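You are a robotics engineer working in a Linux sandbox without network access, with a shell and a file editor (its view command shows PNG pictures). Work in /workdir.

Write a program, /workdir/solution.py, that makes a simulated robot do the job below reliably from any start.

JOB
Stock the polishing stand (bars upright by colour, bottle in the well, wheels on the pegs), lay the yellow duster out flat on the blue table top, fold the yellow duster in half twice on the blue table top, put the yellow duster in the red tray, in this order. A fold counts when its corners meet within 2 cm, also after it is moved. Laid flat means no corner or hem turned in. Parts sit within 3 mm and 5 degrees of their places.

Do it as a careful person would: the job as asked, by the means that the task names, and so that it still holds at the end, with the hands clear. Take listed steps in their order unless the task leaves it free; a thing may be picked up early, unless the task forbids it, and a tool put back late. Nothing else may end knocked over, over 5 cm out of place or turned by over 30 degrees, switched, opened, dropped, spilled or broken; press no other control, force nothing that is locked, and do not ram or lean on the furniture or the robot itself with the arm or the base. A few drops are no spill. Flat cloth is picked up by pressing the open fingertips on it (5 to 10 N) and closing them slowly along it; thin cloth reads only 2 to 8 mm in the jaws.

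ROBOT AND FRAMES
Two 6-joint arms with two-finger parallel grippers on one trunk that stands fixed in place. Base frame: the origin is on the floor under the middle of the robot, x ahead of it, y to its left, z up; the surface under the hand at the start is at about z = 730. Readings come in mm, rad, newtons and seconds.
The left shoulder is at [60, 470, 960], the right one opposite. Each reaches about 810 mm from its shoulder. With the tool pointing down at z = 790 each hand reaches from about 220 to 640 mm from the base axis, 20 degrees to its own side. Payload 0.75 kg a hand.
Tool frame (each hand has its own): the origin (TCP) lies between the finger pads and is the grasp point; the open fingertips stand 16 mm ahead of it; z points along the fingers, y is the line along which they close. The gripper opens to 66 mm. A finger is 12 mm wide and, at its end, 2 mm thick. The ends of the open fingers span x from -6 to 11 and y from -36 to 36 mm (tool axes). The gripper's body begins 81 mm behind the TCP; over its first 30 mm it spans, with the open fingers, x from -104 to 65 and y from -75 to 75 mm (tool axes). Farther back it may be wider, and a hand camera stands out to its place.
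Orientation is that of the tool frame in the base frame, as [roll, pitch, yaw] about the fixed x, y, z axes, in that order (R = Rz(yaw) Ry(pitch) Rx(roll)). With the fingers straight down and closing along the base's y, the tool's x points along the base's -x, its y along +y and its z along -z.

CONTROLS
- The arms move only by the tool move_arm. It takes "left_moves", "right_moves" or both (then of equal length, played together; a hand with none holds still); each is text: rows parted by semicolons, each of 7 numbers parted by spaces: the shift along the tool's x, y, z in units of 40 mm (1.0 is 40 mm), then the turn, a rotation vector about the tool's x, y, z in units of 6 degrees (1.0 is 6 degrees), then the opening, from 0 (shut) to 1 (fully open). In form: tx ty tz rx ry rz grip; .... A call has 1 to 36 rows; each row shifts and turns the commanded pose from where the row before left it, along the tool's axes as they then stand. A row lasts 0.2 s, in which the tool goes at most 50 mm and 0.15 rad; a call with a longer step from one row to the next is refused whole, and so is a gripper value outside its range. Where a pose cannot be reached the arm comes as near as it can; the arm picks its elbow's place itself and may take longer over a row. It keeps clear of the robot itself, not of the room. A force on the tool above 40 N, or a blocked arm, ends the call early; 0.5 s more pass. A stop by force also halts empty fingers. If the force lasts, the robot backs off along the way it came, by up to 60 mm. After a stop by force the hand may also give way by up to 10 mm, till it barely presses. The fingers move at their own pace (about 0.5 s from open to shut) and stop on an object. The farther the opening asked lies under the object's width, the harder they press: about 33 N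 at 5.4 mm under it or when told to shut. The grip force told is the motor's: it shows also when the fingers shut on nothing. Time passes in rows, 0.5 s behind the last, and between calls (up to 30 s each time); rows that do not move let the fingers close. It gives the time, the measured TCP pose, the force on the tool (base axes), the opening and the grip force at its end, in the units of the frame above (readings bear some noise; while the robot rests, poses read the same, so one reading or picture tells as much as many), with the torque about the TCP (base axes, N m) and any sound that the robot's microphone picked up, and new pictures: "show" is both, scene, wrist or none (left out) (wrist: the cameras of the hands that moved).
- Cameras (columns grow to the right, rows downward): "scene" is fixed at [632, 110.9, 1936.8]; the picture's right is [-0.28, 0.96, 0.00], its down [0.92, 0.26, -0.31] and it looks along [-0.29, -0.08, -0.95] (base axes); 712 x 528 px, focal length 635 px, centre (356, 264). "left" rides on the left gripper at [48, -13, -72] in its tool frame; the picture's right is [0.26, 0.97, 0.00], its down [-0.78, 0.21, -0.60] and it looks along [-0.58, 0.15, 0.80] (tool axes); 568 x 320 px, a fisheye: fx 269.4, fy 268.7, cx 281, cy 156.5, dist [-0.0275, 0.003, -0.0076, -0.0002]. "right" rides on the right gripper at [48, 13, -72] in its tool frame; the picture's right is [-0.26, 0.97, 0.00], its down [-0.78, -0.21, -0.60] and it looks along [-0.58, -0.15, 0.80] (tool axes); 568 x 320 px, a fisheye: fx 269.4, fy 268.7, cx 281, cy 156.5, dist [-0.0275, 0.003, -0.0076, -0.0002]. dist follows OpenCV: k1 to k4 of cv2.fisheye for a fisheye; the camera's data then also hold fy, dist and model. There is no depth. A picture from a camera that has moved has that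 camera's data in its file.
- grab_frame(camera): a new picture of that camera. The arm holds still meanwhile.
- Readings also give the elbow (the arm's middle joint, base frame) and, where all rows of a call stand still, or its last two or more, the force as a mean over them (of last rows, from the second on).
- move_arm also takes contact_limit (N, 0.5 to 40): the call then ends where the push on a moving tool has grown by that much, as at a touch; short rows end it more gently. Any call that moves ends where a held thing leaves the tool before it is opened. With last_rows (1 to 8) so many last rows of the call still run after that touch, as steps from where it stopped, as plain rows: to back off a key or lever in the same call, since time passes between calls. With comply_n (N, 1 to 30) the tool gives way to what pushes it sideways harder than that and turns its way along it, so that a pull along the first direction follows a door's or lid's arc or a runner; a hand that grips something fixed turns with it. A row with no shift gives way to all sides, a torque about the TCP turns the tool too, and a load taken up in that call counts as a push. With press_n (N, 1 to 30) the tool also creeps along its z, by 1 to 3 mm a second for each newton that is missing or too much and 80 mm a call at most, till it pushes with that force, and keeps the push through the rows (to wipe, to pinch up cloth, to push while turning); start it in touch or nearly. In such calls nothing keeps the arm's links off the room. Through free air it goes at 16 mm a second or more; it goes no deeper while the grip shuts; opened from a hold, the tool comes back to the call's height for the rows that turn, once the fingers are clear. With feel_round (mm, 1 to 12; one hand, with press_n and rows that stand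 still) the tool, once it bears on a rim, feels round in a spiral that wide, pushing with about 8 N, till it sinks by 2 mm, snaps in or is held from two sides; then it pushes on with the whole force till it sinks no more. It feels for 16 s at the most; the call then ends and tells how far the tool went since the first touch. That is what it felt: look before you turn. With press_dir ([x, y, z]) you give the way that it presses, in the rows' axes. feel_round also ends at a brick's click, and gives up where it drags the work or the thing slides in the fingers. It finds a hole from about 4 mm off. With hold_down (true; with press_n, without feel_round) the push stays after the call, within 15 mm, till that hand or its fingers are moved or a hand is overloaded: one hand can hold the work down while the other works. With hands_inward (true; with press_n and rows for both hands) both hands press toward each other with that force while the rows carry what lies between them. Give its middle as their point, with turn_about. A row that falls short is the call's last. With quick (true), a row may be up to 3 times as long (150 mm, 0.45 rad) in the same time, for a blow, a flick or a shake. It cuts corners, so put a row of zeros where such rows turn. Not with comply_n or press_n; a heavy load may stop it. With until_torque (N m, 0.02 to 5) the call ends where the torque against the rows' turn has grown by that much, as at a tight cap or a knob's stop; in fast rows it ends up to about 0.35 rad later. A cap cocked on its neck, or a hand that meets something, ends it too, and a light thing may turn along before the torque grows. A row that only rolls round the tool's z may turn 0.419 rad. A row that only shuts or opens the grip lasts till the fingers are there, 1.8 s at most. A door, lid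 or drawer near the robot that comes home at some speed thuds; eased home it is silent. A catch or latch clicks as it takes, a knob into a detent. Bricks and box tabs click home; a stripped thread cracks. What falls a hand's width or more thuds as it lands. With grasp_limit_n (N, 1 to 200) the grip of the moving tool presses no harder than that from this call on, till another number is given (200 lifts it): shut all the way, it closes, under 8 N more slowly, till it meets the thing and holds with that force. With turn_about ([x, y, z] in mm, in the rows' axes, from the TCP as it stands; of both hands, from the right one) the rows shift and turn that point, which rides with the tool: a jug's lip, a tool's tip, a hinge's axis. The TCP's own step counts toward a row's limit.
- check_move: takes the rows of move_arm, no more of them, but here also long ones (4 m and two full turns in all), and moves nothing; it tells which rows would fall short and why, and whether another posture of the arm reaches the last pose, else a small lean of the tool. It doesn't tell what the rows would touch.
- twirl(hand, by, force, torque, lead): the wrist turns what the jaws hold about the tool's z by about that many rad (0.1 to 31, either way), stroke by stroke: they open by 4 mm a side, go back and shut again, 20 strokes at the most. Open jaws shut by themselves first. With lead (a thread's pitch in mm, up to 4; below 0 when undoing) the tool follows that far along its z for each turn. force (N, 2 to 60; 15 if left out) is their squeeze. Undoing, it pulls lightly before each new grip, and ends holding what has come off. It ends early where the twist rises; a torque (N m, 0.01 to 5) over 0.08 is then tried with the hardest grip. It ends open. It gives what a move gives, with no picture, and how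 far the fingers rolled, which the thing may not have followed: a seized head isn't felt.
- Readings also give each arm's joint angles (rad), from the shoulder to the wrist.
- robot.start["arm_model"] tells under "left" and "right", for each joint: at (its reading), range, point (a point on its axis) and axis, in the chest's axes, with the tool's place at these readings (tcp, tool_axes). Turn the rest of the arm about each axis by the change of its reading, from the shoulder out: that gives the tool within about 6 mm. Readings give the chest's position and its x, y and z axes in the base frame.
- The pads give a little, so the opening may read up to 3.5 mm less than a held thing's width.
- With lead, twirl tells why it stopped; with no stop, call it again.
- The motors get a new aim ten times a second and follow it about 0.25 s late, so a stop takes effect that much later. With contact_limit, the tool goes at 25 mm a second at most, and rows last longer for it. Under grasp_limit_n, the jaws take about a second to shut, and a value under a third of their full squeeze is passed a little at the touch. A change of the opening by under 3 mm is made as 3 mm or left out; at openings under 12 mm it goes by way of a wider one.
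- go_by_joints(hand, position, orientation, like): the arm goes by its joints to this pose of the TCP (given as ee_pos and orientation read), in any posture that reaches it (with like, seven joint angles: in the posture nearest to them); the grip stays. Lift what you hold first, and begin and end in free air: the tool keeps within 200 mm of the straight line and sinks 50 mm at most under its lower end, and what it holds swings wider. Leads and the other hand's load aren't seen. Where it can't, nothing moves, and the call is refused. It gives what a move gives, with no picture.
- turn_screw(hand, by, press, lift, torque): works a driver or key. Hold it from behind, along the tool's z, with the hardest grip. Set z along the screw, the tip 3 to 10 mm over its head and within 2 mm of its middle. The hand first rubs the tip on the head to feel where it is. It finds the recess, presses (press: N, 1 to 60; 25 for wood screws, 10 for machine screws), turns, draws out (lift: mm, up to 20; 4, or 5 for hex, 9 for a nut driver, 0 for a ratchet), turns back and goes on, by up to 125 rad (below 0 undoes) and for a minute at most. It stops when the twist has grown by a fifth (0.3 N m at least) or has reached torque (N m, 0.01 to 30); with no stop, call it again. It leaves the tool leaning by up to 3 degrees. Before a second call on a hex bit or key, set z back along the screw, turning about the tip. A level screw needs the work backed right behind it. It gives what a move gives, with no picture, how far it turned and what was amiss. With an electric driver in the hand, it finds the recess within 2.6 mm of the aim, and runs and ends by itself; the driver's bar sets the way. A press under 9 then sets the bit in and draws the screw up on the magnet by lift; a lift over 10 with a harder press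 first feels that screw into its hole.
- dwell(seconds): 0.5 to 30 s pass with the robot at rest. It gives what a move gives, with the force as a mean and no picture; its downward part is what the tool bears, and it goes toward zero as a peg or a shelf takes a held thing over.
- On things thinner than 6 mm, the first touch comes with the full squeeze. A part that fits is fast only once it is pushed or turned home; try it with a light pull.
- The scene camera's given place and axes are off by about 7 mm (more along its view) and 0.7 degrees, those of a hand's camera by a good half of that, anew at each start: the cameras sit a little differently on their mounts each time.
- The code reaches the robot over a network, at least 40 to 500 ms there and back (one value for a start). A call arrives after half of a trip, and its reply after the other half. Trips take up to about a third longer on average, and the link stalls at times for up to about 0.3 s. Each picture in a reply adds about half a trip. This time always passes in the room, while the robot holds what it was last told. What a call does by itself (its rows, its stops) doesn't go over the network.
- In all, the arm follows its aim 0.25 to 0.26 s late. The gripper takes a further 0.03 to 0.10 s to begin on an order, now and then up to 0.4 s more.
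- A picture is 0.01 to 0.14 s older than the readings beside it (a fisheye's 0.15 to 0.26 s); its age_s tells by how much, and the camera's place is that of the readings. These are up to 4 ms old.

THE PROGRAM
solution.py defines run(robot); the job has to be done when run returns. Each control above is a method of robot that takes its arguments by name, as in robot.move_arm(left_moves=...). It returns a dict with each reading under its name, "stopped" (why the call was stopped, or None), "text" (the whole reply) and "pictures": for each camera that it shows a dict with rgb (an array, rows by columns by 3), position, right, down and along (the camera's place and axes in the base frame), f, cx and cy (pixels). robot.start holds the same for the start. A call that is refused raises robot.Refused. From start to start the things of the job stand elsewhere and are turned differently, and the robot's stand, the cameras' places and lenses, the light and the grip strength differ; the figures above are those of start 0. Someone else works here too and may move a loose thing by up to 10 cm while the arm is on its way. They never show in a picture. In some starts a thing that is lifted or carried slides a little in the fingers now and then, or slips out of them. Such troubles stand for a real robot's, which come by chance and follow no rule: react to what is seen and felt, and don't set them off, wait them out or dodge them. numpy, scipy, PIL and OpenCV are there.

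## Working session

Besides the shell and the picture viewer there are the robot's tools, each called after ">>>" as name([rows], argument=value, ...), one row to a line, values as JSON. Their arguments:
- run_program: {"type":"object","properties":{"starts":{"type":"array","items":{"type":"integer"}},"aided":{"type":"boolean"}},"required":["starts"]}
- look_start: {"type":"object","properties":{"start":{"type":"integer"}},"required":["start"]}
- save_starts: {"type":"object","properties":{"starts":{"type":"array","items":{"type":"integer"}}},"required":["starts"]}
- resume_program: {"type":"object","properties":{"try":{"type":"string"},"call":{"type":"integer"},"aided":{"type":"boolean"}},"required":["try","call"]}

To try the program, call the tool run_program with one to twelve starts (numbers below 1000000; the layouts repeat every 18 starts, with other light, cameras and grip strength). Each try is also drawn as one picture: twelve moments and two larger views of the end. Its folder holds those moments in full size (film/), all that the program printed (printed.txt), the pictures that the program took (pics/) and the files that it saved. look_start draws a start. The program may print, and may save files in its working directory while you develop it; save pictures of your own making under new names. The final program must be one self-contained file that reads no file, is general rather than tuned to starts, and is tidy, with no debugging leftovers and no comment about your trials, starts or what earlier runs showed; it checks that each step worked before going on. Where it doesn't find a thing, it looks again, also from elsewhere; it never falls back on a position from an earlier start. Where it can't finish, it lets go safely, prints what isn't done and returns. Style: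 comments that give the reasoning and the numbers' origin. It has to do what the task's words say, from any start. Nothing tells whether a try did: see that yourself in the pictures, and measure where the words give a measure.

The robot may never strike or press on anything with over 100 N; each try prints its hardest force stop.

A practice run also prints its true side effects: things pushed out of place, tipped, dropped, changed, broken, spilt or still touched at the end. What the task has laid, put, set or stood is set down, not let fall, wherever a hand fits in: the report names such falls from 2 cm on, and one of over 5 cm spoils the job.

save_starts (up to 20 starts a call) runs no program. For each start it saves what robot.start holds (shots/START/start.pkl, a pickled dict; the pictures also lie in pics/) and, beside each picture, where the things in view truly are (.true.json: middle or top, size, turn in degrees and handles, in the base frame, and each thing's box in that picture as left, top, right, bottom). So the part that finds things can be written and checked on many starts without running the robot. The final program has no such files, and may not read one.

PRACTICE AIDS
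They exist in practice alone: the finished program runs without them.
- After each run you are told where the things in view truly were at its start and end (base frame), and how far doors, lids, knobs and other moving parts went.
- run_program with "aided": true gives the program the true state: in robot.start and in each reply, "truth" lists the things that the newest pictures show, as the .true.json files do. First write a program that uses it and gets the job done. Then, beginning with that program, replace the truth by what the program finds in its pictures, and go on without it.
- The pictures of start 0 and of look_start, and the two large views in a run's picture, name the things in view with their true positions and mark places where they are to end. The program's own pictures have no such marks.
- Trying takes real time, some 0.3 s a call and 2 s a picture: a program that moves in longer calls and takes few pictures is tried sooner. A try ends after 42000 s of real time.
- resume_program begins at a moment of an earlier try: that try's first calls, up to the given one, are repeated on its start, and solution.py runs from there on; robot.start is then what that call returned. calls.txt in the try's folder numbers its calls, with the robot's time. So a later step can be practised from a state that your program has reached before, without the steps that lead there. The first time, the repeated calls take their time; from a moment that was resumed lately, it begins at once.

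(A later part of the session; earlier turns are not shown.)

```bash
cd /workdir && for f in runs/109*/out.txt; do echo $f; grep -h -E '\] (= |LOST (fold|into)|STOP|tab|DUSTER|STAND|STOCKED)|Error|Traceback' $f | sed -e 's/ [0-9]*s [0-9]*w\]/]/' | cut -c1-200; done | head -220
```

```text
runs/109_start48/out.txt
[62] STOP stopped in row 3 (right hand): it sank and bears again, or is held fro
[128] STOP stopped in row 3 (right hand): it sank and bears again, or is held fro
[179] STAND MISSING []
[180] STOCKED []
[358] = fold_across [[79, 149, 1], [80, 144, 22], [81, -150, 9], [46, -115, 1]] top 22 GAP [(22, 5), (50, 49)] [149. 299.] short 8 fill 0.993 -6 True
[376] tab 37.51 [ 20.7 216. ] 31.59
[382] = fold_along [[83, 75, 1], [84, 69, 18], [62, 67, 8], [1, -18, 10]] top 32 GAP [105 105] [151. 149.] short 12 fill 0.984 -11 True
[388] LOST into_tray ['into_tray', 'straddle']
[389] = into_tray [[83, 75, 1], [84, 69, 18], [62, 67, 8], [0, -18, 10]] top 32 GAP [105 105] [151. 148.] short 12 fill 0.984 -10 False
[395] LOST into_tray ['into_tray', 'straddle']
[396] = into_tray [[83, 75, 1], [84, 69, 18], [62, 67, 8], [0, -18, 10]] top 32 GAP [105 105] [151. 148.] short 12 fill 0.984 -11 False
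[402] LOST into_tray ['into_tray', 'straddle']
[403] = into_tray [[83, 75, 1], [84, 69, 18], [62, 67, 8], [0, -18, 10]] top 32 GAP [105 105] [151. 148.] short 12 fill 0.984 -11 False
[409] LOST into_tray ['into_tray', 'straddle']
[410] = into_tray [[83, 75, 1], [84, 69, 18], [62, 67, 8], [0, -18, 10]] top 32 GAP [105 105] [151. 148.] short 12 fill 0.984 -11 False
[467] STOP stopped in row 5 (right hand): the held thing left the tool; the comma
[582] STOP stopped in row 4 (left hand): the held thing left the tool; the comman
[597] STOP stopped in row 4 (right hand): the held thing left the tool; the comma
[781] = fold_across [[78, -148, 9], [52, -127, 1], [71, 151, 1], [80, 134, 10]] top 18 GAP [(35, 34), (22, 20)] [149. 297.] short 11 fill 0.987 -9 True
[799] tab 39.55 [ 29.9 210.8] 25.58
[805] = fold_along [[77, 65, 20], [46, 27, 25], [74, 80, 1], [82, 62, 9]] top 34 GAP [65 60] [150. 154.] short 15 fill 0.963 -13 True
[811] LOST into_tray ['into_tray', 'straddle']
[812] = into_tray [[77, 65, 20], [45, 27, 25], [73, 80, 1], [81, 62, 9]] top 34 GAP [65 60] [150. 154.] short 15 fill 0.963 -13 False
[818] LOST into_tray ['into_tray', 'straddle']
[819] = into_tray [[77, 65, 20], [46, 27, 25], [73, 80, 1], [81, 62, 9]] top 34 GAP [65 60] [150. 154.] short 15 fill 0.963 -13 False
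[825] LOST into_tray ['into_tray', 'straddle']
[826] = into_tray [[77, 65, 20], [46, 27, 25], [73, 80, 1], [81, 62, 9]] top 34 GAP [65 60] [150. 154.] short 15 fill 0.963 -13 False
[832] LOST into_tray ['into_tray', 'straddle']
[833] = into_tray [[77, 65, 20], [46, 27, 25], [73, 80, 1], [81, 62, 9]] top 34 GAP [65 60] [150. 154.] short 15 fill 0.963 -13 False
[840] DUSTER ['the duster is not folded twice and in the tray']
[844] STAND MISSING []
[845] STAND [] RSS 207
runs/109_start49/out.txt
[164] STOP stopped in row 3 (right hand): it sank and bears again, or is held fro
[186] STOP stopped in row 3 (right hand): it sank and bears again, or is held fro
[216] STAND MISSING []
[217] STOCKED []
[262] = fold_across [[76, -148, 3], [73, 148, 6], [65, 151, 5], [68, -146, 2]] top 16 GAP [(9, 9), (9, 9)] [148. 297.] short 5 fill 0.998 -7 True
[280] tab 47.51 [ 20.8 195.9] 1.68
[286] = fold_along [[66, 61, 12], [75, 79, 6], [66, 82, 5], [62, 45, 10]] top 25 GAP [38 38] [149. 160.] short 10 fill 0.994 -8 False
[596] = fold_across [[65, 149, 5], [70, 133, 6], [75, -147, 1], [65, -143, 1]] top 18 GAP [(17, 17), (11, 11)] [146. 295.] short 7 fill 0.991 -7 True
[614] tab 50.09 [ 19.4 190.9] 1.41
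[620] = fold_along [[66, 77, 4], [71, 60, 5], [65, 74, 22], [64, 44, 30]] top 30 GAP [42 32] [147. 148.] short 15 fill 0.984 -5 True
[637] = into_tray [[56, 77, 5], [72, 64, 8], [71, 74, 21], [70, 47, 34]] top 34 GAP [44 33] [146. 145.] short 12 fill 0.994 7 True
[643] DUSTER []
[647] STAND MISSING []
[648] STAND [] RSS 221
runs/109_start50/out.txt
[172] STOP stopped in row 3 (right hand): it sank and bears again, or is held fro
[180] STAND MISSING []
[181] STOCKED []
[412] = fold_across [[69, -144, 8], [66, 150, 2], [53, 151, 11], [59, -141, 7]] top 16 GAP [(15, 12), (11, 11)] [149. 294.] short 5 fill 0.989 -10 True
[430] tab 48.74 [ 29.9 192.3] 1.67
[436] = fold_along [[66, 59, 20], [66, 80, 2], [53, 82, 11], [49, 42, 19]] top 39 GAP [45 42] [148. 156.] short 15 fill 0.981 -11 True
[453] = into_tray [[68, 62, 22], [64, 83, 5], [51, 83, 13], [50, 41, 20]] top 40 GAP [47 44] [147. 152.] short 11 fill 0.976 -4 True
[459] DUSTER []
[727] DUSTER ['the duster is not folded twice and in the tray']
[731] STAND MISSING []
[732] STAND [] RSS 222
runs/109_start51/out.txt
[126] STOP stopped in row 3 (right hand): it sank and bears again, or is held fro
[172] STOP stopped in row 1 (right hand): the force on the tool passed its limit 
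[177] STAND MISSING []
[178] STOCKED []
[314] = fold_across [[68, -151, 4], [56, -147, 4], [60, 141, 1], [61, 143, 2]] top 21 GAP [(13, 13), (2, 2)] [147. 294.] short 7 fill 0.994 -7 True
[332] tab 48.85 [ 20.5 193.3] 25.79
[338] = fold_along [[71, 35, 23], [61, 17, 14], [56, 84, 1], [57, 85, 2]] top 48 GAP [70 69] [149. 155.] short 16 fill 0.975 -10 True
[344] LOST into_tray ['into_tray', 'straddle']
[345] = into_tray [[71, 36, 23], [60, 17, 14], [56, 85, 1], [56, 86, 2]] top 48 GAP [70 69] [149. 154.] short 16 fill 0.975 -10 False
[351] LOST into_tray ['into_tray', 'straddle']
[352] = into_tray [[71, 36, 23], [60, 17, 14], [55, 85, 1], [56, 86, 2]] top 48 GAP [70 69] [149. 154.] short 16 fill 0.976 -11 False
[358] LOST into_tray ['into_tray', 'straddle']
[359] = into_tray [[71, 36, 23], [60, 17, 14], [56, 85, 1], [56, 86, 2]] top 48 GAP [70 69] [149. 154.] short 16 fill 0.976 -10 False
[365] LOST into_tray ['into_tray', 'straddle']
[366] = into_tray [[71, 36, 23], [60, 17, 14], [55, 85, 1], [56, 86, 2]] top 48 GAP [70 69] [149. 154.] short 16 fill 0.975 -11 False
[458] = fold_across [[60, 145, 1], [66, 145, 14], [69, -147, 16], [53, -149, 11]] top 16 GAP [(14, 6), (17, 16)] [149. 295.] short 6 fill 0.991 -7 True
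[476] tab 46.03 [ 22.1 198.8] 25.60
[482] = fold_along [[61, 74, 1], [68, 73, 15], [70, 48, 16], [54, 39, 18]] top 38 GAP [40 37] [149. 150.] short 12 fill 0.990 -15 True
[488] LOST into_tray ['into_tray', 'straddle']
[489] = into_tray [[61, 74, 1], [67, 74, 15], [69, 49, 16], [53, 39, 18]] top 38 GAP [40 37] [148. 150.] short 12 fill 0.990 -15 False
[495] LOST into_tray ['into_tray', 'straddle']
[496] = into_tray [[61, 74, 1], [67, 74, 15], [69, 48, 16], [53, 39, 18]] top 38 GAP [40 37] [148. 150.] short 12 fill 0.990 -15 False
[502] LOST into_tray ['into_tray', 'straddle']
[503] = into_tray [[61, 74, 1], [67, 74, 15], [69, 49, 16], [53, 39, 18]] top 38 GAP [40 37] [148. 150.] short 12 fill 0.990 -15 False
[509] LOST into_tray ['into_tray', 'straddle']
[510] = into_tray [[61, 74, 1], [67, 74, 15], [69, 49, 16], [53, 39, 18]] top 38 GAP [40 37] [148. 150.] short 12 fill 0.990 -15 False
[785] DUSTER ['the duster is not folded twice and in the tray']
[789] STAND MISSING []
[790] STAND [] RSS 213
runs/109_start52/out.txt
[143] STOP stopped in row 3 (right hand): it sank and bears again, or is held fro
[165] STOP stopped in row 3 (right hand): it sank and bears again, or is held fro
[218] STAND MISSING []
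[219] STOCKED []
[398] = fold_across [[68, 145, 7], [63, -143, 7], [59, -145, 6], [38, 135, 1]] top 16 GAP [(4, 4), (32, 31)] [148. 295.] short 6 fill 0.994 -8 True
[416] tab 49.87 [ 24.1 190.9] 1.63
[422] = fold_along [[78, 67, 8], [58, 56, 16], [47, 46, 18], [46, 60, 1]] top 27 GAP [39 38] [158. 150.] short 18 fill 0.981 -8 False
[565] = fold_across [[66, 149, 8], [59, 145, 6], [58, -152, 1], [64, -134, 7]] top 24 GAP [(8, 8), (20, 19)] [147. 299.] short 8 fill 0.991 -9 True
[583] tab 50.07 [ 26.  190.1] 1.55
[589] = fold_along [[66, 82, 7], [59, 77, 5], [50, 43, 26], [57, 41, 17]] top 26 GAP [46 43] [149. 163.] short 11 fill 0.993 -12 False
[696] STOP stopped in row 4 (left hand): the held thing left the tool; the comman
[753] DUSTER ['the duster is not folded twice and in the tray']
[757] STAND MISSING []
[758] STAND [] RSS 221
runs/109_start53/out.txt
[92] STOP stopped in row 3 (right hand): it sank and bears again, or is held fro
[180] STOP stopped in row 3 (right hand): it sank and bears again, or is held fro
[209] STAND MISSING []
[210] STOCKED []
[390] LOST fold_across ['fold_across']
[392] = fold_across [[140, -146, 10], [-144, -142, 1], [-146, 144, 13], [133, 145, 11]] top 13 GAP [] [287. 289.] short 8 fill 0.996 2 False
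[408] = fold_across [[50, -157, 10], [58, -136, 13], [59, 155, 1], [68, 132, 22]] top 22 GAP [(22, 21), (32, 25)] [144. 304.] short 15 fill 0.975 -7 False
[645] LOST fold_across ['fold_across']
[647] = fold_across [[-152, 146, 8], [-140, -142, 7], [135, -143, 14], [135, 140, 4]] top 14 GAP [] [278. 291.] short 7 fill 0.997 2 False
[681] = fold_across [[61, 151, 1], [67, -141, 2], [67, -145, 18], [69, 142, 6]] top 18 GAP [(16, 4), (13, 12)] [147. 295.] short 8 fill 0.996 -6 True
[699] tab 44.99 [ 15.7 201.5] 1.62
[705] = fold_along [[60, 79, 1], [58, 57, 24], [59, 78, 16], [70, 70, 3]] top 42 GAP [32 22] [150. 147.] short 8 fill 0.994 -4 True
[722] = into_tray [[57, 77, 5], [65, 61, 34], [65, 79, 16], [64, 76, 5]] top 38 GAP [34 18] [147. 142.] short 7 fill 0.997 -3 True
[728] DUSTER []
[732] STAND MISSING []
[733] STAND [] RSS 221
runs/109_start54/out.txt
[129] STOP stopped in row 3 (right hand): it sank and bears again, or is held fro
[189] STAND MISSING []
[190] STOCKED []
[252] = fold_across [[72, -148, 1], [71, 149, 1], [74, 150, 1], [74, -146, 1]] top 14 GAP [(3, 3), (4, 4)] [150. 298.] short 3 fill 0.996 -7 True
[270] tab 49.62 [ 19.4 191.8] 2.01
[276] = fold_along [[60, 49, 19], [72, 78, 1], [75, 79, 1], [65, 54, 20]] top 23 GAP [39 34] [149. 159.] short 7 fill 0.997 -6 False
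[605] = fold_across [[67, -148, 1], [68, 144, 1], [71, 149, 13], [70, -143, 15]] top 16 GAP [(14, 6), (15, 6)] [148. 298.] short 9 fill 0.992 -7 True
[623] tab 48.49 [ 20.2 194. ] 1.72
[629] = fold_along [[58, 57, 24], [68, 71, 1], [76, 76, 4], [66, 69, 7]] top 25 GAP [33 26] [148. 150.] short 5 fill 0.999 -10 True
[646] = into_tray [[61, 69, 24], [68, 72, 5], [74, 76, 7], [73, 72, 9]] top 26 GAP [23 15] [147. 145.] short 6 fill 1.000 0 True
[652] DUSTER []
[656] STAND MISSING []
[657] STAND [] RSS 221
runs/109_start55/out.txt
[63] STOP stopped in row 3 (right hand): it sank and bears again, or is held fro
[128] STOP stopped in row 3 (right hand): it sank and bears again, or is held fro
[150] STOP stopped in row 3 (right hand): it sank and bears again, or is held fro
[180] STAND MISSING []
[181] STOCKED []
[221] STOP stopped in row 4 (left hand): the held thing left the tool; the comman
[274] = fold_across [[44, -138, 1], [62, 148, 4], [72, 137, 12], [49, -157, 3]] top 19 GAP [(17, 15), (19, 19)] [147. 302.] short 11 fill 0.970 -5 True
[286] LOST fold_along ['fold_along', 'straddle']
[287] = fold_along [[44, -139, 1], [61, 147, 4], [71, 136, 12], [49, -157, 3]] top 19 GAP [(17, 15), (19, 19)] [147. 301.] short 12 fill 0.970 -5 False
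[299] LOST fold_along ['fold_along', 'straddle']
[300] = fold_along [[44, -139, 1], [61, 147, 4], [71, 136, 12], [49, -157, 3]] top 19 GAP [(17, 15), (19, 19)] [147. 301.] short 12 fill 0.970 -5 False
[312] LOST fold_along ['fold_along', 'straddle']
[313] = fold_along [[44, -139, 1], [61, 147, 4], [71, 136, 12], [49, -157, 3]] top 19 GAP [(17, 15), (19, 19)] [147. 301.] short 12 fill 0.970 -5 False
[325] LOST fold_along ['fold_along', 'straddle']
[326] = fold_along [[44, -139, 1], [61, 147, 4], [71, 136, 12], [49, -157, 3]] top 19 GAP [(17, 15), (19, 19)] [147. 301.] short 12 fill 0.970 -5 False
[437] = fold_across [[63, 142, 18], [60, -141, 7], [49, -153, 1], [60, 141, 10]] top 20 GAP [(17, 16), (9, 3)] [147. 297.] short 18 fill 0.986 -9 False
[662] = fold_across [[59, 145, 4], [56, -137, 4], [59, -147, 29], [66, 135, 20]] top 29 GAP [(27, 10), (20, 13)] [145. 298.] short 11 fill 0.995 -8 True
[680] tab 44.65 [ 25.2 201.2] 25.56
[686] = fold_along [[58, 80, 4], [27, -2, 43], [61, -2, 35], [66, 70, 20]] top 43 GAP [95 87] [146. 163.] short 12 fill 0.988 -14 False
[832] = fold_across [[63, -156, 1], [54, -139, 1], [41, 149, 9], [49, 123, 1]] top 16 GAP [(19, 19), (29, 27)] [154. 303.] short 19 fill 0.980 -8 False
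[867] DUSTER ['the duster is not folded twice and in the tray']
[871] STAND MISSING []
[872] STAND [] RSS 213
runs/109_start56/out.txt
[179] STOP stopped in row 3 (right hand): it sank and bears again, or is held fro
[200] STOP stopped in row 3 (right hand): it sank and bears again, or is held fro
[230] STAND MISSING []
[231] STOCKED []
[366] STOP stopped in row 15 (right hand): the held thing left the tool; the comm
[432] STOP stopped in row 4 (left hand): the held thing left the tool; the comman
[521] = fold_across [[64, 151, 8], [71, 144, 17], [75, -147, 12], [69, -144, 6]] top 17 GAP [(13, 10), (9, 7)] [147. 297.] short 5 fill 0.994 -8 True
[539] tab 48.21 [ 26.1 193.9] 1.69
[545] = fold_along [[68, 76, 6], [72, 69, 19], [57, 65, 33], [55, 5, 24]] top 33 GAP [74 71] [152. 148.] short 9 fill 0.989 -7 True
[562] = into_tray [[56, 79, 5], [70, 75, 12], [60, 69, 34], [52, -9, 14]] top 37 GAP [88 87] [148. 143.] short 9 fill 0.993 7 True
[568] DUSTER []
[703] = fold_across [[74, -139, 19], [63, 139, 26], [60, 151, 3], [65, -145, 1]] top 26 GAP [(26, 12), (21, 11)] [148. 294.] short 13 fill 0.990 -10 True
[721] tab 51.36 [ 28.  187.2] 1.55
[727] = fold_along [[59, 55, 13], [67, 72, 26], [64, 84, 3], [55, 34, 17]] top 31 GAP [53 51] [153. 163.] short 13 fill 0.976 -12 False
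[823] DUSTER ['the duster is not folded twice and in the tray']
[827] STAND MISSING []
[828] STAND [] RSS 220
runs/109_start57/out.txt
[114] STOP stopped in row 3 (right hand): it sank and bears again, or is held fro
[180] STOP stopped in row 3 (right hand): it sank and bears again, or is held fro
[210] STAND MISSING []
[211] STOCKED []
[242] STOP stopped in row 4 (right hand): the held thing left the tool; the comma
[388] = fold_across [[67, -148, 6], [73, -143, 7], [75, 146, 6], [69, 145, 4]] top 15 GAP [(9, 9), (6, 6)] [149. 295.] short 6 fill 0.993 -7 True
[406] tab 48.49 [ 16.4 194.4] 1.94
[412] = fold_along [[59, 57, 18], [61, 60, 19], [76, 75, 5], [71, 74, 3]] top 22 GAP [28 25] [151. 154.] short 5 fill 1.000 -6 True
[429] = into_tray [[60, 65, 29], [65, 65, 26], [69, 82, 5], [63, 71, 6]] top 35 GAP [31 20] [151. 145.] short 9 fill 0.979 -5 True
[435] DUSTER []
[789] DUSTER ['the duster is not folded twice and in the tray']
[793] STAND MISSING []
[794] STAND [] RSS 221
runs/109_start61/out.txt
[170] STOP stopped in row 7 (right hand): the held thing left the tool; the comma
[405] STOP stopped in row 3 (right hand): it sank and bears again, or is held fro
[484] STOP stopped in row 3 (right hand): it sank and bears again, or is held fro
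[625] STAND MISSING []
[683] STAND MISSING []
[741] STAND MISSING []
[742] STOCKED ['the stand lacks: bar']
[750] STOP stopped in row 20 (left hand): the force on the tool passed its limit 
[764] STOP stopped in row 3 (left hand): the force on the tool passed its limit a
[783] STOP stopped in row 5 (left hand): the force on the tool passed its limit a
[801] STOP stopped in row 7 (left hand): the force on the tool passed its limit a
[843] STOP stopped in row 4 (left hand): the force on the tool passed its limit a
[854] STOP stopped in row 5 (left hand): the force on the tool passed its limit a
[873] STOP stopped in row 19 (left hand): the force on the tool passed its limit 
[878] STOP stopped in row 12 (left hand): the force on the tool passed its limit 
[891] STOP stopped in row 17 (left hand): the force on the tool passed its limit 
[965] = fold_across [[91, -10, 1], [76, -121, 3], [41, 89, 36], [124, 122, 1]] top 50 GAP [116 112] [142. 295.] short 12 fill 0.990 -7 True
[983] tab 45.78 [ 21.9 199.2] 1.29
[989] = fold_along [[91, -84, 1], [76, -195, 3], [41, 14, 36], [123, 47, 1]] top 50 GAP [116 112] [143. 148.] short 12 fill 0.989 -7 True
[1006] = into_tray [[61, -324, 1], [21, -428, 3], [35, -216, 36], [123, -203, 1]] top 50 GAP [116 112] [146. 140.] short 16 fill 0.990 7 True
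[1012] DUSTER []
[1023] STOP stopped in row 3 (left hand): the force on the tool passed its limit a
[1052] STOP stopped in row 4 (right hand): the held thing left the tool; the comma
[1072] STOP stopped in row 18 (left hand): the force on the tool passed its limit 
[1073] STOP stopped in row 4 (left hand): the force on the tool passed its limit a
[1074] STOP stopped in row 2 (left hand): the force on the tool passed its limit a
[1131] = fold_across [[100, -10, 1], [90, -121, 3], [47, 87, 36], [128, 123, 1]] top 50 GAP [116 112] [137. 296.] short 10 fill 0.996 -9 True
```

```bash
cd /workdir && which gcc cc g++ clang; python3 -c "import mujoco" ; python3 -c "import numba"; python3 - <<'E'
import re,glob
for f in sorted(glob.glob('runs/109*/out.txt')):
    if '61' in f: continue
    L=open(f).read().split('\n'); hist=[]
    for l in L:
        m=re.search(r'^\[(\d+) .*SPREAD\? CLOTH (\[.*\]\]) top (\S+)',l)
        if m: hist.append([m.group(1),[c[2] for c in eval(m.group(2))],m.group(3),[('F' if c[0]>420 else 'N') for c in eval(m.group(2))]])
        m=re.search(r'RECT \[.*?\] +(\[.*?\])',l)
        if m: hist[-1].append(m.group(1))
        m=re.search(r'DOING (\S+)',l)
        if m: hist[-1].append(m.group(1)[-3:])
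        if '] FLAT' in l:
            print(f[14:16], ''.join(hist[-1][3]), *[(h[0],h[1],h[2],*h[5:]) for h in hist[-2:]])
E
grep -h PAIR runs/109_start{49,54,57}/out.txt | cut -c1-90
```

```text
48 NFFN ('335', [21, 14, 14, 28], '28.00', 'ILI') ('342', [21, 14, 14, 17], '21.00')
48 FNNF ('764', [9, 15, 14, 5], '15.00', 'WLI') ('765', [9, 15, 14, 5], '15.00')
49 FFNN ('229', [1, 6, 1, 1], '30.00', 'TL') ('246', [1, 1, 1, 1], '11.00')
49 NFFN ('573', [3, 5, 1, 2], '14.00', 'ILI') ('580', [2, 5, 1, 1], '15.00')
50 FFNN ('379', [1, 2, 1, 11], '23.00', 'FIL') ('396', [1, 2, 1, 4], '18.00')
51 FNNF ('291', [1, 4, 3, 1], '16.00', 'WLI') ('298', [1, 1, 3, 1], '12.00')
51 NFFN ('429', [6, 18, 5, 2], '18.00', 'TWI') ('442', [6, 12, 5, 1], '12.00')
52 FFNN ('365', [1, 5, 1, 3], '31.00', 'TWL') ('382', [9, 3, 1, 15], '19.00')
52 FNNF ('542', [1, 1, 6, 7], '15.00', 'FLI') ('549', [1, 1, 6, 7], '15.00')
53 FNNF ('377', [10, 2, 22, 17], '22.00', 'RWI') ('384', [10, 2, 16, 11], '16.00')
53 NNFF ('622', [3, 14, 5, 13], '27.00', 'IOL') ('639', [8, 7, 11, 4], '13.00')
53 NNFF ('648', [8, 7, 14, 4], '14.00', 'L') ('665', [10, 2, 12, 4], '12.00')
54 NNFF ('219', [2, 7, 1, 1], '23.00', 'TWF') ('236', [3, 18, 1, 1], '18.00')
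54 NNFF ('582', [10, 19, 13, 14], '19.00', 'ILI') ('589', [11, 18, 13, 14], '18.00')
55 NNFF ('245', [6, 8, 1, 1], '25.00', '!WI') ('258', [7, 6, 1, 1], '18.00')
55 FFNN ('414', [9, 8, 1, 1], '14.00', 'ILI') ('421', [9, 8, 1, 1], '12.00')
55 NNFF ('639', [9, 13, 4, 18], '18.00', 'ILI') ('646', [8, 13, 4, 14], '16.00')
55 FNNF ('799', [5, 1, 1, 1], '26.00', 'WWF') ('816', [1, 1, 3, 1], '21.00')
56 NFFN ('488', [12, 6, 13, 20], '21.00', 'OIL') ('505', [4, 15, 7, 5], '17.00')
56 FFNN ('680', [17, 23, 8, 1], '23.00', 'LLI') ('687', [17, 19, 8, 1], '19.00')
57 NFFN ('360', [1, 1, 1, 1], '15.00', 'RWI') ('372', [1, 1, 1, 1], '15.00')
62 FNNF ('288', [2, 1, 1, 2], '15.00', 'WWI') ('300', [2, 1, 1, 2], '9.00')
[266 475s 704w] PAIR fold_acrossL 264 266 left 0 [444.  261.6]
[272 490s 713w] PAIR fold_acrossR 270 272 right 0 [406.9 -33.4]
[290 532s 790w] PAIR fold_alongL 288 290 left 0 [447.2 270.5]
[600 1516s 3360w] PAIR fold_acrossL 598 600 left 0 [440.3 258.6]
[606 1531s 3370w] PAIR fold_acrossR 604 606 right 0 [404.6 -34.5]
[624 1573s 3438w] PAIR fold_alongL 622 624 left 0 [438.2 253.6]
[641 1614s 3524w] PAIR into_trayL 639 641 left 0 [460.5 494. ]
[256 520s 922w] PAIR fold_acrossL 254 256 left 0 [439.1 227.6]
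[262 536s 934w] PAIR fold_acrossR 260 262 right 0 [403.2 -67.9]
[280 582s 1013w] PAIR fold_alongL 278 280 left 0 [440.7 235.8]
[609 1674s 3482w] PAIR fold_acrossL 607 609 left 0 [440.7 227.4]
[615 1690s 3492w] PAIR fold_acrossR 613 615 right 0 [405.8 -68.4]
[633 1736s 3558w] PAIR fold_alongL 631 633 left 0 [443.4 214.8]
[650 1781s 3638w] PAIR into_trayL 648 650 left 0 [514.9 432.1]
[392 884s 1619w] PAIR fold_acrossL 390 392 left 0 [449.9 363.7]
[397 890s 1624w] PAIR fold_acrossR 395 397 left 25 [416.2  71.1]
[416 935s 1705w] PAIR fold_alongL 414 416 left 0 [450.8 370. ]
[433 976s 1794w] PAIR into_trayL 431 433 left 0 [521.9 584.6]which: no gcc in (/usr/local/sbin:/usr/local/bin:/usr/sbin:/usr/bin:/sbin:/bin)
which: no cc in (/usr/local/sbin:/usr/local/bin:/usr/sbin:/usr/bin:/sbin:/bin)
which: no g++ in (/usr/local/sbin:/usr/local/bin:/usr/sbin:/usr/bin:/sbin:/bin)
which: no clang in (/usr/local/sbin:/usr/local/bin:/usr/sbin:/usr/bin:/sbin:/bin)
Traceback (most recent call last):
  File "<string>", line 1, in <module>
    import numba
ModuleNotFoundError: No module named 'numba'
```

```bash
cd /workdir && python3 -c "import mujoco; print(mujoco.__version__)"; nproc; free -m; cat dev/raw.py dev/t34.py
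```

```text
3.10.0
2
               total        used        free      shared  buff/cache   available
Mem:            3984         371        3623          13         227        3613
Swap:              0           0           0
"""python3 dev/raw.py cols scale run:nums : raw pictures (scene cropped round the cloth)"""
import sys; sys.path.insert(0,'/workdir/dev')
from off import *
ims=[];labels=[]
for a in sys.argv[3:]:
    run,nums=a.split(':'); d=glob.glob('/workdir/runs/%s*'%run)[0]
    fs=sorted(glob.glob(d+'/v*.pkl')) if nums=='all' else [d+'/v%03d.pkl'%int(n) for n in nums.split(',')]
    for f in fs:
        v=load(f); labels.append(run+' '+f[-7:-4]); im=img(v)
        for t in v.truth or []:
            if t['name']=='yellow duster':
                for k,c in enumerate(t['own_corners']):
                    u=v.project(np.array(c)); dots(im,u,r=2); cv2.putText(im,str(k),(int(u[0])+4,int(u[1])-3),0,.4,(255,0,255),1)
        if v.name=='scene':
            tx,ty=v.d['given']['table'][:2]; u=v.project(np.array([380,ty,800.])).astype(int)
            x0=int(np.clip(u[0]-190,0,712-380)); y0=int(np.clip(u[1]-107,0,528-214)); im=cv2.resize(im[y0:y0+214,x0:x0+380],(568,320),interpolation=cv2.INTER_CUBIC)
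        ims.append(im)
show(ims,int(sys.argv[1]),float(sys.argv[2]),labels)
from off import *
def hp(v):
    g=np.log(v.rgb@np.array([.3,.4,.3],np.float32)+8); return cv2.GaussianBlur(g,(0,0),0.7)-cv2.GaussianBlur(g,(0,0),2.5)
def sweep(a,b,hs,win=4):
    A,B=hp(a),hp(b); pix=np.indices(a.clear.shape)[::-1].transpose(1,2,0); out=[]
    bl=lambda x: cv2.GaussianBlur(x,(0,0),win)
    for h in hs:
        px=b.project(a.lift(pix,h)).astype(np.float32); W=cv2.remap(B,px[...,0],px[...,1],cv2.INTER_LINEAR)
        out.append(bl(A*W)/np.sqrt(bl(A*A)*bl(W*W)+1e-12))
    out=np.array(out); return hs[out.argmax(0)],out.max(0)
ims=[]
for p,q in [('036_start0/v311','036_start0/v316'),('036_start0/v326','036_start0/v331'),('031_start0/v272','031_start0/v274')]:
    a,b=load('/workdir/runs/%s.pkl'%p),load('/workdir/runs/%s.pkl'%q)
    H,C=sweep(a,b,np.arange(-6,30,0.5)); y=a.painted('yellow')
    print(p,a.pose.p,b.pose.p,np.percentile(C[y],[25,50,75]).round(2).tolist(),hp(a)[grown(y,-8)].std(),hp(a)[20:80,100:200].std())
    ims+=[img(a),img(b),cv2.applyColorMap(np.clip((H+6)*7,0,255).astype(np.uint8),cv2.COLORMAP_TURBO)[...,::-1]*(C>0.4)[...,None]]
show(ims,3)
```

```bash
cd /workdir && python3 dev/raw.py 3 1 109_start54:254,260,278,607,613,631,648 109_start57:414,431 109_start49:288,622 109_start51:340
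```

```text
(no output)
```

View /workdir/v/a.png

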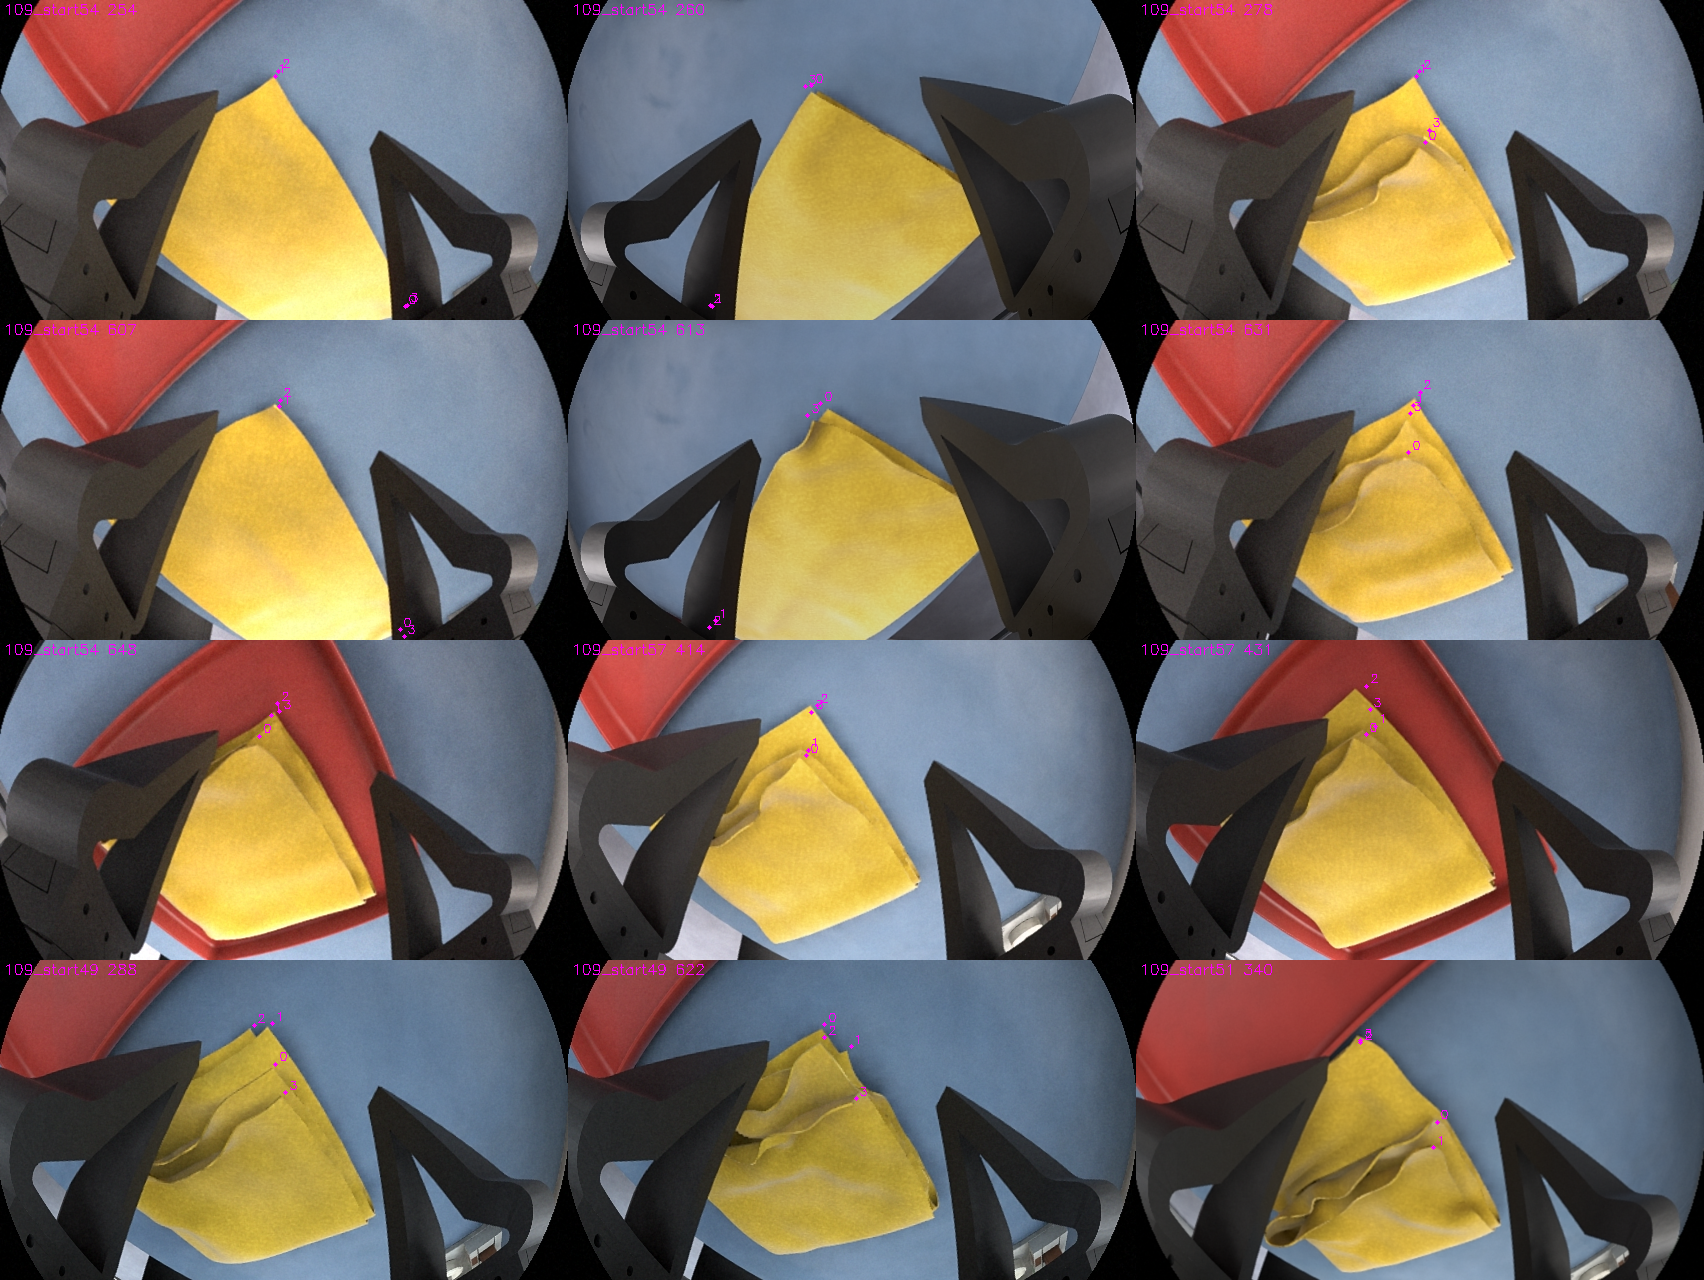

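```bash
cd /workdir
mkdir -p sim && cat > sim/cl.py <<'E'
"""my own rough model of the duster and two floating hands (guessed parameters), for trying motions"""
import sys; sys.path.insert(0,'/workdir/dev')
import mujoco, numpy as np, time, cv2
from scipy.spatial.transform import Rotation
N=13
def finger(side):
    pts=[(x,side*out,16-up) for up in (0,75) for x in (-1.4-0.19*up,8.2+0.15*up) for out in (0,2+0.45*up)]
    return ' '.join('%g'%(v/1000) for p in pts for v in p)
def hand(n,P):
    f=''.join(f'''<body name="{n}f{k}" gravcomp="1"><joint name="{n}f{k}" type="slide" axis="0 {s} 0" range="0 0.033" armature="0.3" damping="20"/>
      <geom type="mesh" mesh="f{k}" mass="0.03" friction="{P['muf']}" priority="2" condim="3" contype="2" conaffinity="1" solref="{P['fref']} 1" solimp="0.95 0.99 0.001"/></body>''' for k,s in ((0,1),(1,-1)))
    return f'<body name="{n}" gravcomp="1" pos="0 {1 if n=="left" else -1} 1"><freejoint name="{n}"/><inertial pos="0 0 0" mass="1.5" diaginertia="0.02 0.02 0.02"/>{f}</body>'
DEF=dict(mass=0.02,dt=0.002,eq='true',mut=0.4,muc=0.5,muf=1.2,fref=0.005,cref=0.006,eref=0.01,solver='CG',it=40,c=22.,yld=45.,tray=(400,425),cone='pyramidal',eimp='0.9 0.95 0.001')
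class Sim:
    def __init__(s,**k):
        P=s.P={**DEF,**k}; tx,ty=np.array(P['tray'])/1000; h=0.292/(N-1)
        walls=''.join(f'<geom type="box" size="{a} {b} 0.0125" pos="{tx+x} {ty+y} 0.0125" friction="{P["mut"]}" priority="1" solref="{P["cref"]} 1"/>' for a,b,x,y in ((.0025,.105,.1025,0),(.0025,.105,-.1025,0),(.105,.0025,0,.1025),(.105,.0025,0,-.1025)))
        s.m=m=mujoco.MjModel.from_xml_string(f'''<mujoco><option timestep="{P['dt']}" solver="{P['solver']}" iterations="{P['it']}" tolerance="1e-8" integrator="implicitfast" jacobian="sparse" cone="{P['cone']}"/><size memory="100M"/>
        <asset><mesh name="f0" vertex="{finger(1)}"/><mesh name="f1" vertex="{finger(-1)}"/></asset>
        <worldbody><geom type="plane" size="2 2 .1" friction="{P['mut']}" priority="1" solref="{P['cref']} 1" solimp="0.95 0.99 0.001"/>{walls}
        <flexcomp name="c" type="grid" count="{N} {N} 1" spacing="{h} {h} {h}" dim="2" radius="0.00125" mass="{P['mass']}">
          <edge equality="{P['eq']}" solref="{P['eref']} 1" solimp="{P['eimp']}"/><contact condim="3" friction="{P['muc']}" selfcollide="auto" internal="false" solref="{P['cref']} 1" solimp="0.95 0.99 0.001"/></flexcomp>
        {hand('left',P)}{hand('right',P)}</worldbody>
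        <equality><joint joint1="leftf0" joint2="leftf1" solref="0.004 1"/><joint joint1="rightf0" joint2="rightf1" solref="0.004 1"/></equality></mujoco>''')
        s.d=mujoco.MjData(m); mujoco.mj_forward(m,s.d); s.x0=s.d.flexvert_xpos.copy(); s.tri=m.flex_elem.reshape(-1,3).copy()
        E={}
        for t in s.tri:
            for i in range(3): E[t[i],t[(i+1)%3]]=t[(i+2)%3]
        s.H=np.array([(a,b,c,E[b,a]) for (a,b),c in E.items() if a<b and (b,a) in E])
        L=np.linalg.norm(s.x0[s.H[:,0]]-s.x0[s.H[:,1]],axis=1); B=(P['c']/1000)**3*9.81*P['mass']/0.292**2
        s.k=B*L*L/(h*h)*2; s.rest=np.zeros(len(L)); s.th=np.zeros(len(L))
        s.idx=(s.H.T[:,:,None]*3+np.arange(3)).ravel()
        s.aim={n:[np.array([0,y,1.]),np.eye(3),0.066] for n,y in (('left',1),('right',-1))}
        s.adr={n:(m.joint(n).qposadr[0],m.joint(n).dofadr[0]) for n in s.aim}; s.push={}
    def X(s): return (s.x0+s.d.qpos[:3*N*N].reshape(-1,3))*1000
    def setX(s,X): s.d.qpos[:3*N*N]=(X/1000-s.x0).ravel(); s.d.qvel[:]=0
    def bend(s):
        x=s.x0+s.d.qpos[:3*N*N].reshape(-1,3); a,b,c,d=(x[s.H[:,i]] for i in range(4))
        cr=lambda u,v: u[:,[1,2,0]]*v[:,[2,0,1]]-u[:,[2,0,1]]*v[:,[1,2,0]]; dot=lambda u,v: np.einsum('ij,ij->i',u,v)
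        e=b-a; ca=c-a; da=d-a; n1=cr(e,ca); n2=cr(da,e); l2=dot(e,e); l=np.sqrt(l2)
        th=np.arctan2(dot(cr(n2,n1),e)/l,dot(n1,n2)); dth=(th-s.th+np.pi)%(2*np.pi)-np.pi; s.th=th=np.clip(s.th+dth,-3.4,3.4)
        y=np.radians(s.P['yld']); s.rest=np.clip(s.rest,th-y,th+y)
        T=-s.k*(th-s.rest+dth*0.002/s.P['dt'])
        g1=n1*(T*l/np.maximum(dot(n1,n1),5e-8))[:,None]; g2=n2*(T*l/np.maximum(dot(n2,n2),5e-8))[:,None]; u=(dot(ca,e)/l2)[:,None]; v=(dot(da,e)/l2)[:,None]
        gb=-u*g1-v*g2
        s.d.qfrc_applied[:3*N*N]=np.bincount(s.idx,np.concatenate([-g1-g2-gb,gb,g1,g2]).ravel(),3*N*N)-s.d.qvel[:3*N*N]*s.P['mass']/N/N*0.5
    def step(s):
        s.bend(); d=s.d
        for n,(p,R,w) in s.aim.items():
            q,v=s.adr[n]; M=np.zeros(9); mujoco.mju_quat2Mat(M,d.qpos[q+3:q+7]); M=M.reshape(3,3); E=M.T@R
            F=1200*(p-d.qpos[q:q+3])-70*d.qvel[v:v+3]
            if n in s.push: F[2]=-s.push[n]-200*d.qvel[v+2]
            d.qfrc_applied[v:v+3]=F; d.qfrc_applied[v+3:v+6]=30*np.array([E[2,1]-E[1,2],E[0,2]-E[2,0],E[1,0]-E[0,1]])-2*d.qvel[v+3:v+6]
            g=6000*((w if w>0 else -0.006)-d.qpos[q+7]-d.qpos[q+8]); d.qfrc_applied[v+6:v+8]=min(max(g,-s.grip),30)-150*d.qvel[v+6:v+8]
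        mujoco.mj_step(s.m,d)
    grip=30
    def hand(s,n):
        q=s.adr[n][0]; d=s.d; return d.qpos[q:q+3]*1000,Rotation.from_quat(d.qpos[q+3:q+7],scalar_first=True).as_matrix(),(d.qpos[q+7]+d.qpos[q+8])*1000
    def put(s,n,p,R,w):
        q,v=s.adr[n]; s.d.qpos[q:q+9]=[*(p/1000),*Rotation.from_matrix(R).as_quat(scalar_first=True),w/2000,w/2000]; s.d.qvel[v:v+8]=0; s.aim[n]=[p/1000,R.copy(),w/1000]
    def row(s,goals,T=0.2):
        k=int(T/s.P['dt']); st={n:((p/1000-s.aim[n][0])/k,Rotation.from_rotvec(Rotation.from_matrix(R@s.aim[n][1].T).as_rotvec()/k).as_matrix(),w/1000) for n,(p,R,w) in goals.items()}
        v=0.13*s.P['dt']
        for i in range(k):
            for n,(dp,dR,w) in st.items():
                a=s.aim[n]; a[0]=a[0]+dp; a[1]=dR@a[1]; a[2]+=min(max((w-a[2])/(k-i),-v),v) if abs(w-a[2])>1e-6 else w-a[2]
            s.step()
    def save(s): return dict(q=s.d.qpos.copy(),v=s.d.qvel.copy(),rest=s.rest.copy(),th=s.th.copy(),aim={n:[np.copy(x) for x in a] for n,a in s.aim.items()})
    def load(s,S): s.d.qpos[:]=S['q']; s.d.qvel[:]=S['v']; s.rest=S['rest'].copy(); s.th=S['th'].copy(); s.aim={n:[a[0].copy(),a[1].copy(),float(a[2])] for n,a in S['aim'].items()}; s.push={}
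    def corners(s): return s.X()[[0,N*(N-1),N*N-1,N-1]]
if __name__=='__main__':
    np.set_printoptions(suppress=True,precision=1,linewidth=200)
    for k in eval(sys.argv[1]):
        s=Sim(**k); s.setX(s.x0*1000+(412,130,1.3)); D=np.diag([-1.,1,-1]); t=time.time()
        p=np.array([400,120,16+8.]); s.put('left',p,D,36); s.row({}); s.push['left']=8
        for w in (36,36,30,25,19,13,0,0): s.row({'left':(p,D,w)}); print('%.1f/%.1f'%(s.hand('left')[0][2]-16,s.hand('left')[2]),end=' ')
        s.push={}
        for z in range(20,200,20): s.row({'left':(p+(0,0,z),D,0)})
        print(k,'w',s.hand('left')[2],'top',s.X()[:,2].max(),'time',time.time()-t,s.d.time,s.tri[0])
E
cd sim && python3 cl.py "[{}, dict(solver='Newton',it=10), dict(mass=0.1), dict(eq='vert')]"
```

```text
0.2/36.0 -0.0/36.0 -0.0/31.1 -0.0/26.1 -0.0/20.1 -0.0/14.1 0.1/1.5 -0.0/-2.5 {} w -2.5291353852496163 top 3.2700052823335763 time 3.24532151222229 3.599999999999825 [ 0 13 14]
0.2/36.0 -0.0/36.0 0.0/31.2 -0.0/26.0 -0.0/20.1 -0.0/14.1 0.1/1.5 -0.0/-2.5 {'solver': 'Newton', 'it': 10} w -2.5291353852496146 top 9.24290699520202 time 7.706270933151245 3.599999999999825 [ 0 13 14]
0.2/36.0 -0.0/36.0 -0.0/31.0 -0.0/26.0 -0.0/20.1 -0.0/14.1 0.1/1.5 -0.0/-2.5 {'mass': 0.1} w -2.5291353852496146 top 5.371680170990312 time 3.7832624912261963 3.599999999999825 [ 0 13 14]
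0.2/36.0 -0.0/36.0 -0.0/31.1 -0.0/26.0 -0.0/20.1 -0.0/14.1 -0.0/1.0 -0.0/-2.5 {'eq': 'vert'} w -2.5291353852496163 top 8.461192721897417 time 4.016705513000488 3.599999999999825 [ 0 13 14]
```

```bash
cd /workdir/sim && python3 - <<'E'
s=open('cl.py').read()
s=s.replace('solimp="0.95 0.99 0.001"','solimp="{P[\'imp\']}"').replace("eimp='0.9 0.95 0.001'","eimp='0.9 0.95 0.001',imp='0.95 0.9999 0.0006'")
open('cl.py','w').write(s)
E
python3 cl.py "[{}, dict(solver='Newton',it=10), dict(mass=0.1,it=100), dict(mass=0.1,solver='Newton',it=10), dict(eq='vert',solver='Newton',it=10)]"
```

```text
983.8/3.5 983.9/2.1 983.8/2.8 983.8/2.8 984.0/0.6 983.6/4.9 983.6/-0.4 983.9/-1.6 {} w -2.27086467614721 top 830.8058184396234 time 17.99593234062195 0.012 [ 0 13 14]
981.3/26.1 977.3/36.0 969.4/30.4 961.4/25.3 981.2/19.0 958.7/39.0 983.7/-0.5 983.8/-2.0 {'solver': 'Newton', 'it': 10} w -2.5291353852496146 top 43.93914653526837 time 9.153390169143677 1.268000000000001 [ 0 13 14]
983.5/6.3 983.0/11.2 983.8/3.5 1137.8/309.0 962.7/-51.7 983.5/6.3 979.8/0.3 1003.7/15.4 {'mass': 0.1, 'it': 100} w -1.6274983668790448 top 35.0211284396719 time 13.672868490219116 0.008 [ 0 13 14]
1.7/36.0 980.7/31.0 972.4/30.4 964.7/25.3 956.7/19.4 948.7/13.4 940.7/0.3 932.7/-2.5 {'mass': 0.1, 'solver': 'Newton', 'it': 10} w -2.5291353852496137 top 49.75555977007994 time 6.703700304031372 3.0899999999998813 [ 0 13 14]WARNING: Nan, Inf or huge value in QACC at DOF 169. The simulation is unstable. Time = 0.0420.

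WARNING: Nan, Inf or huge value in QACC at DOF 213. The simulation is unstable. Time = 0.2140.

WARNING: Nan, Inf or huge value in QACC at DOF 85. The simulation is unstable. Time = 0.0800.

WARNING: Nan, Inf or huge value in QACC at DOF 95. The simulation is unstable. Time = 0.5100.

Traceback (most recent call last):
  File "/workdir/sim/cl.py", line 75, in <module>
    p=np.array([400,120,16+8.]); s.put('left',p,D,36); s.row({}); s.push['left']=8
                                                       ~~~~~^^^^
  File "/workdir/sim/cl.py", line 67, in row
    s.step()
    ~~~~~~^^
  File "/workdir/sim/cl.py", line 55, in step
    mujoco.mj_step(s.m,d)
    ~~~~~~~~~~~~~~^^^^^^^
mujoco.FatalError: FactorizeHessian: rank-deficient sparse Hessian
```

```bash
cd /workdir/sim && python3 cl.py "[dict(mass=m,imp=i,fref=0.004,cref=0.004,solver=so,it=it) for m,i in ((0.3,'0.99 0.99 0.001'),(0.1,'0.997 0.997 0.001'),(0.03,'0.999 0.999 0.001')) for so,it in (('CG',100),('Newton',30))]" 2>&1 | grep -v '^$' | cut -c1-330
```

```text
WARNING: Nan, Inf or huge value in QACC at DOF 59. The simulation is unstable. Time = 0.7260.
0.4/36.0 -0.0/36.0 0.0/30.9 0.0/25.7 -0.0/20.0 -0.0/14.0 0.0/1.1 -0.0/-2.6 {'mass': 0.3, 'imp': '0.99 0.99 0.001', 'fref': 0.004, 'cref': 0.004, 'solver': 'CG', 'it': 100} w -2.5291353852496137 top 1.995186943290164 time 5.479210376739502 3.599999999999825 [ 0 13 14]
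0.3/36.0 -0.0/36.0 -0.0/30.9 -0.0/26.0 0.0/20.0 -0.0/14.0 0.1/1.4 -0.0/-2.4 {'mass': 0.3, 'imp': '0.99 0.99 0.001', 'fref': 0.004, 'cref': 0.004, 'solver': 'Newton', 'it': 30} w -2.5291353852496155 top 3.4264579174804215 time 7.037084341049194 3.599999999999825 [ 0 13 14]
0.4/36.0 1.5/36.0 1.2/30.4 1.2/25.5 1.4/19.5 1.3/13.4 1.0/0.6 1.5/-2.6 {'mass': 0.1, 'imp': '0.997 0.997 0.001', 'fref': 0.004, 'cref': 0.004, 'solver': 'CG', 'it': 100} w -2.5291353852496155 top 8.30048425129814 time 6.087926387786865 3.599999999999825 [ 0 13 14]
0.3/36.0 -0.0/36.0 0.0/31.1 -0.0/25.9 -0.0/20.1 -0.0/14.0 0.1/1.5 -0.0/-2.3 {'mass': 0.1, 'imp': '0.997 0.997 0.001', 'fref': 0.004, 'cref': 0.004, 'solver': 'Newton', 'it': 30} w -2.529135385249615 top 2.0164720985885447 time 8.176252365112305 3.599999999999825 [ 0 13 14]
52.3/50.0 53.6/36.0 981.4/25.3 978.6/25.4 970.8/19.4 981.5/13.1 973.2/0.3 1005.4/13.3 {'mass': 0.03, 'imp': '0.999 0.999 0.001', 'fref': 0.004, 'cref': 0.004, 'solver': 'CG', 'it': 100} w -2.529135358267183 top 359001.9648380416 time 8.607124328613281 0.3080000000000002 [ 0 13 14]
0.2/36.0 -0.0/36.0 0.0/31.1 -0.0/26.0 0.0/20.1 0.0/14.0 0.1/1.5 -0.0/-2.4 {'mass': 0.03, 'imp': '0.999 0.999 0.001', 'fref': 0.004, 'cref': 0.004, 'solver': 'Newton', 'it': 30} w -2.5291353852496146 top 2.9802187429088924 time 7.897560358047485 3.599999999999825 [ 0 13 14]
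```

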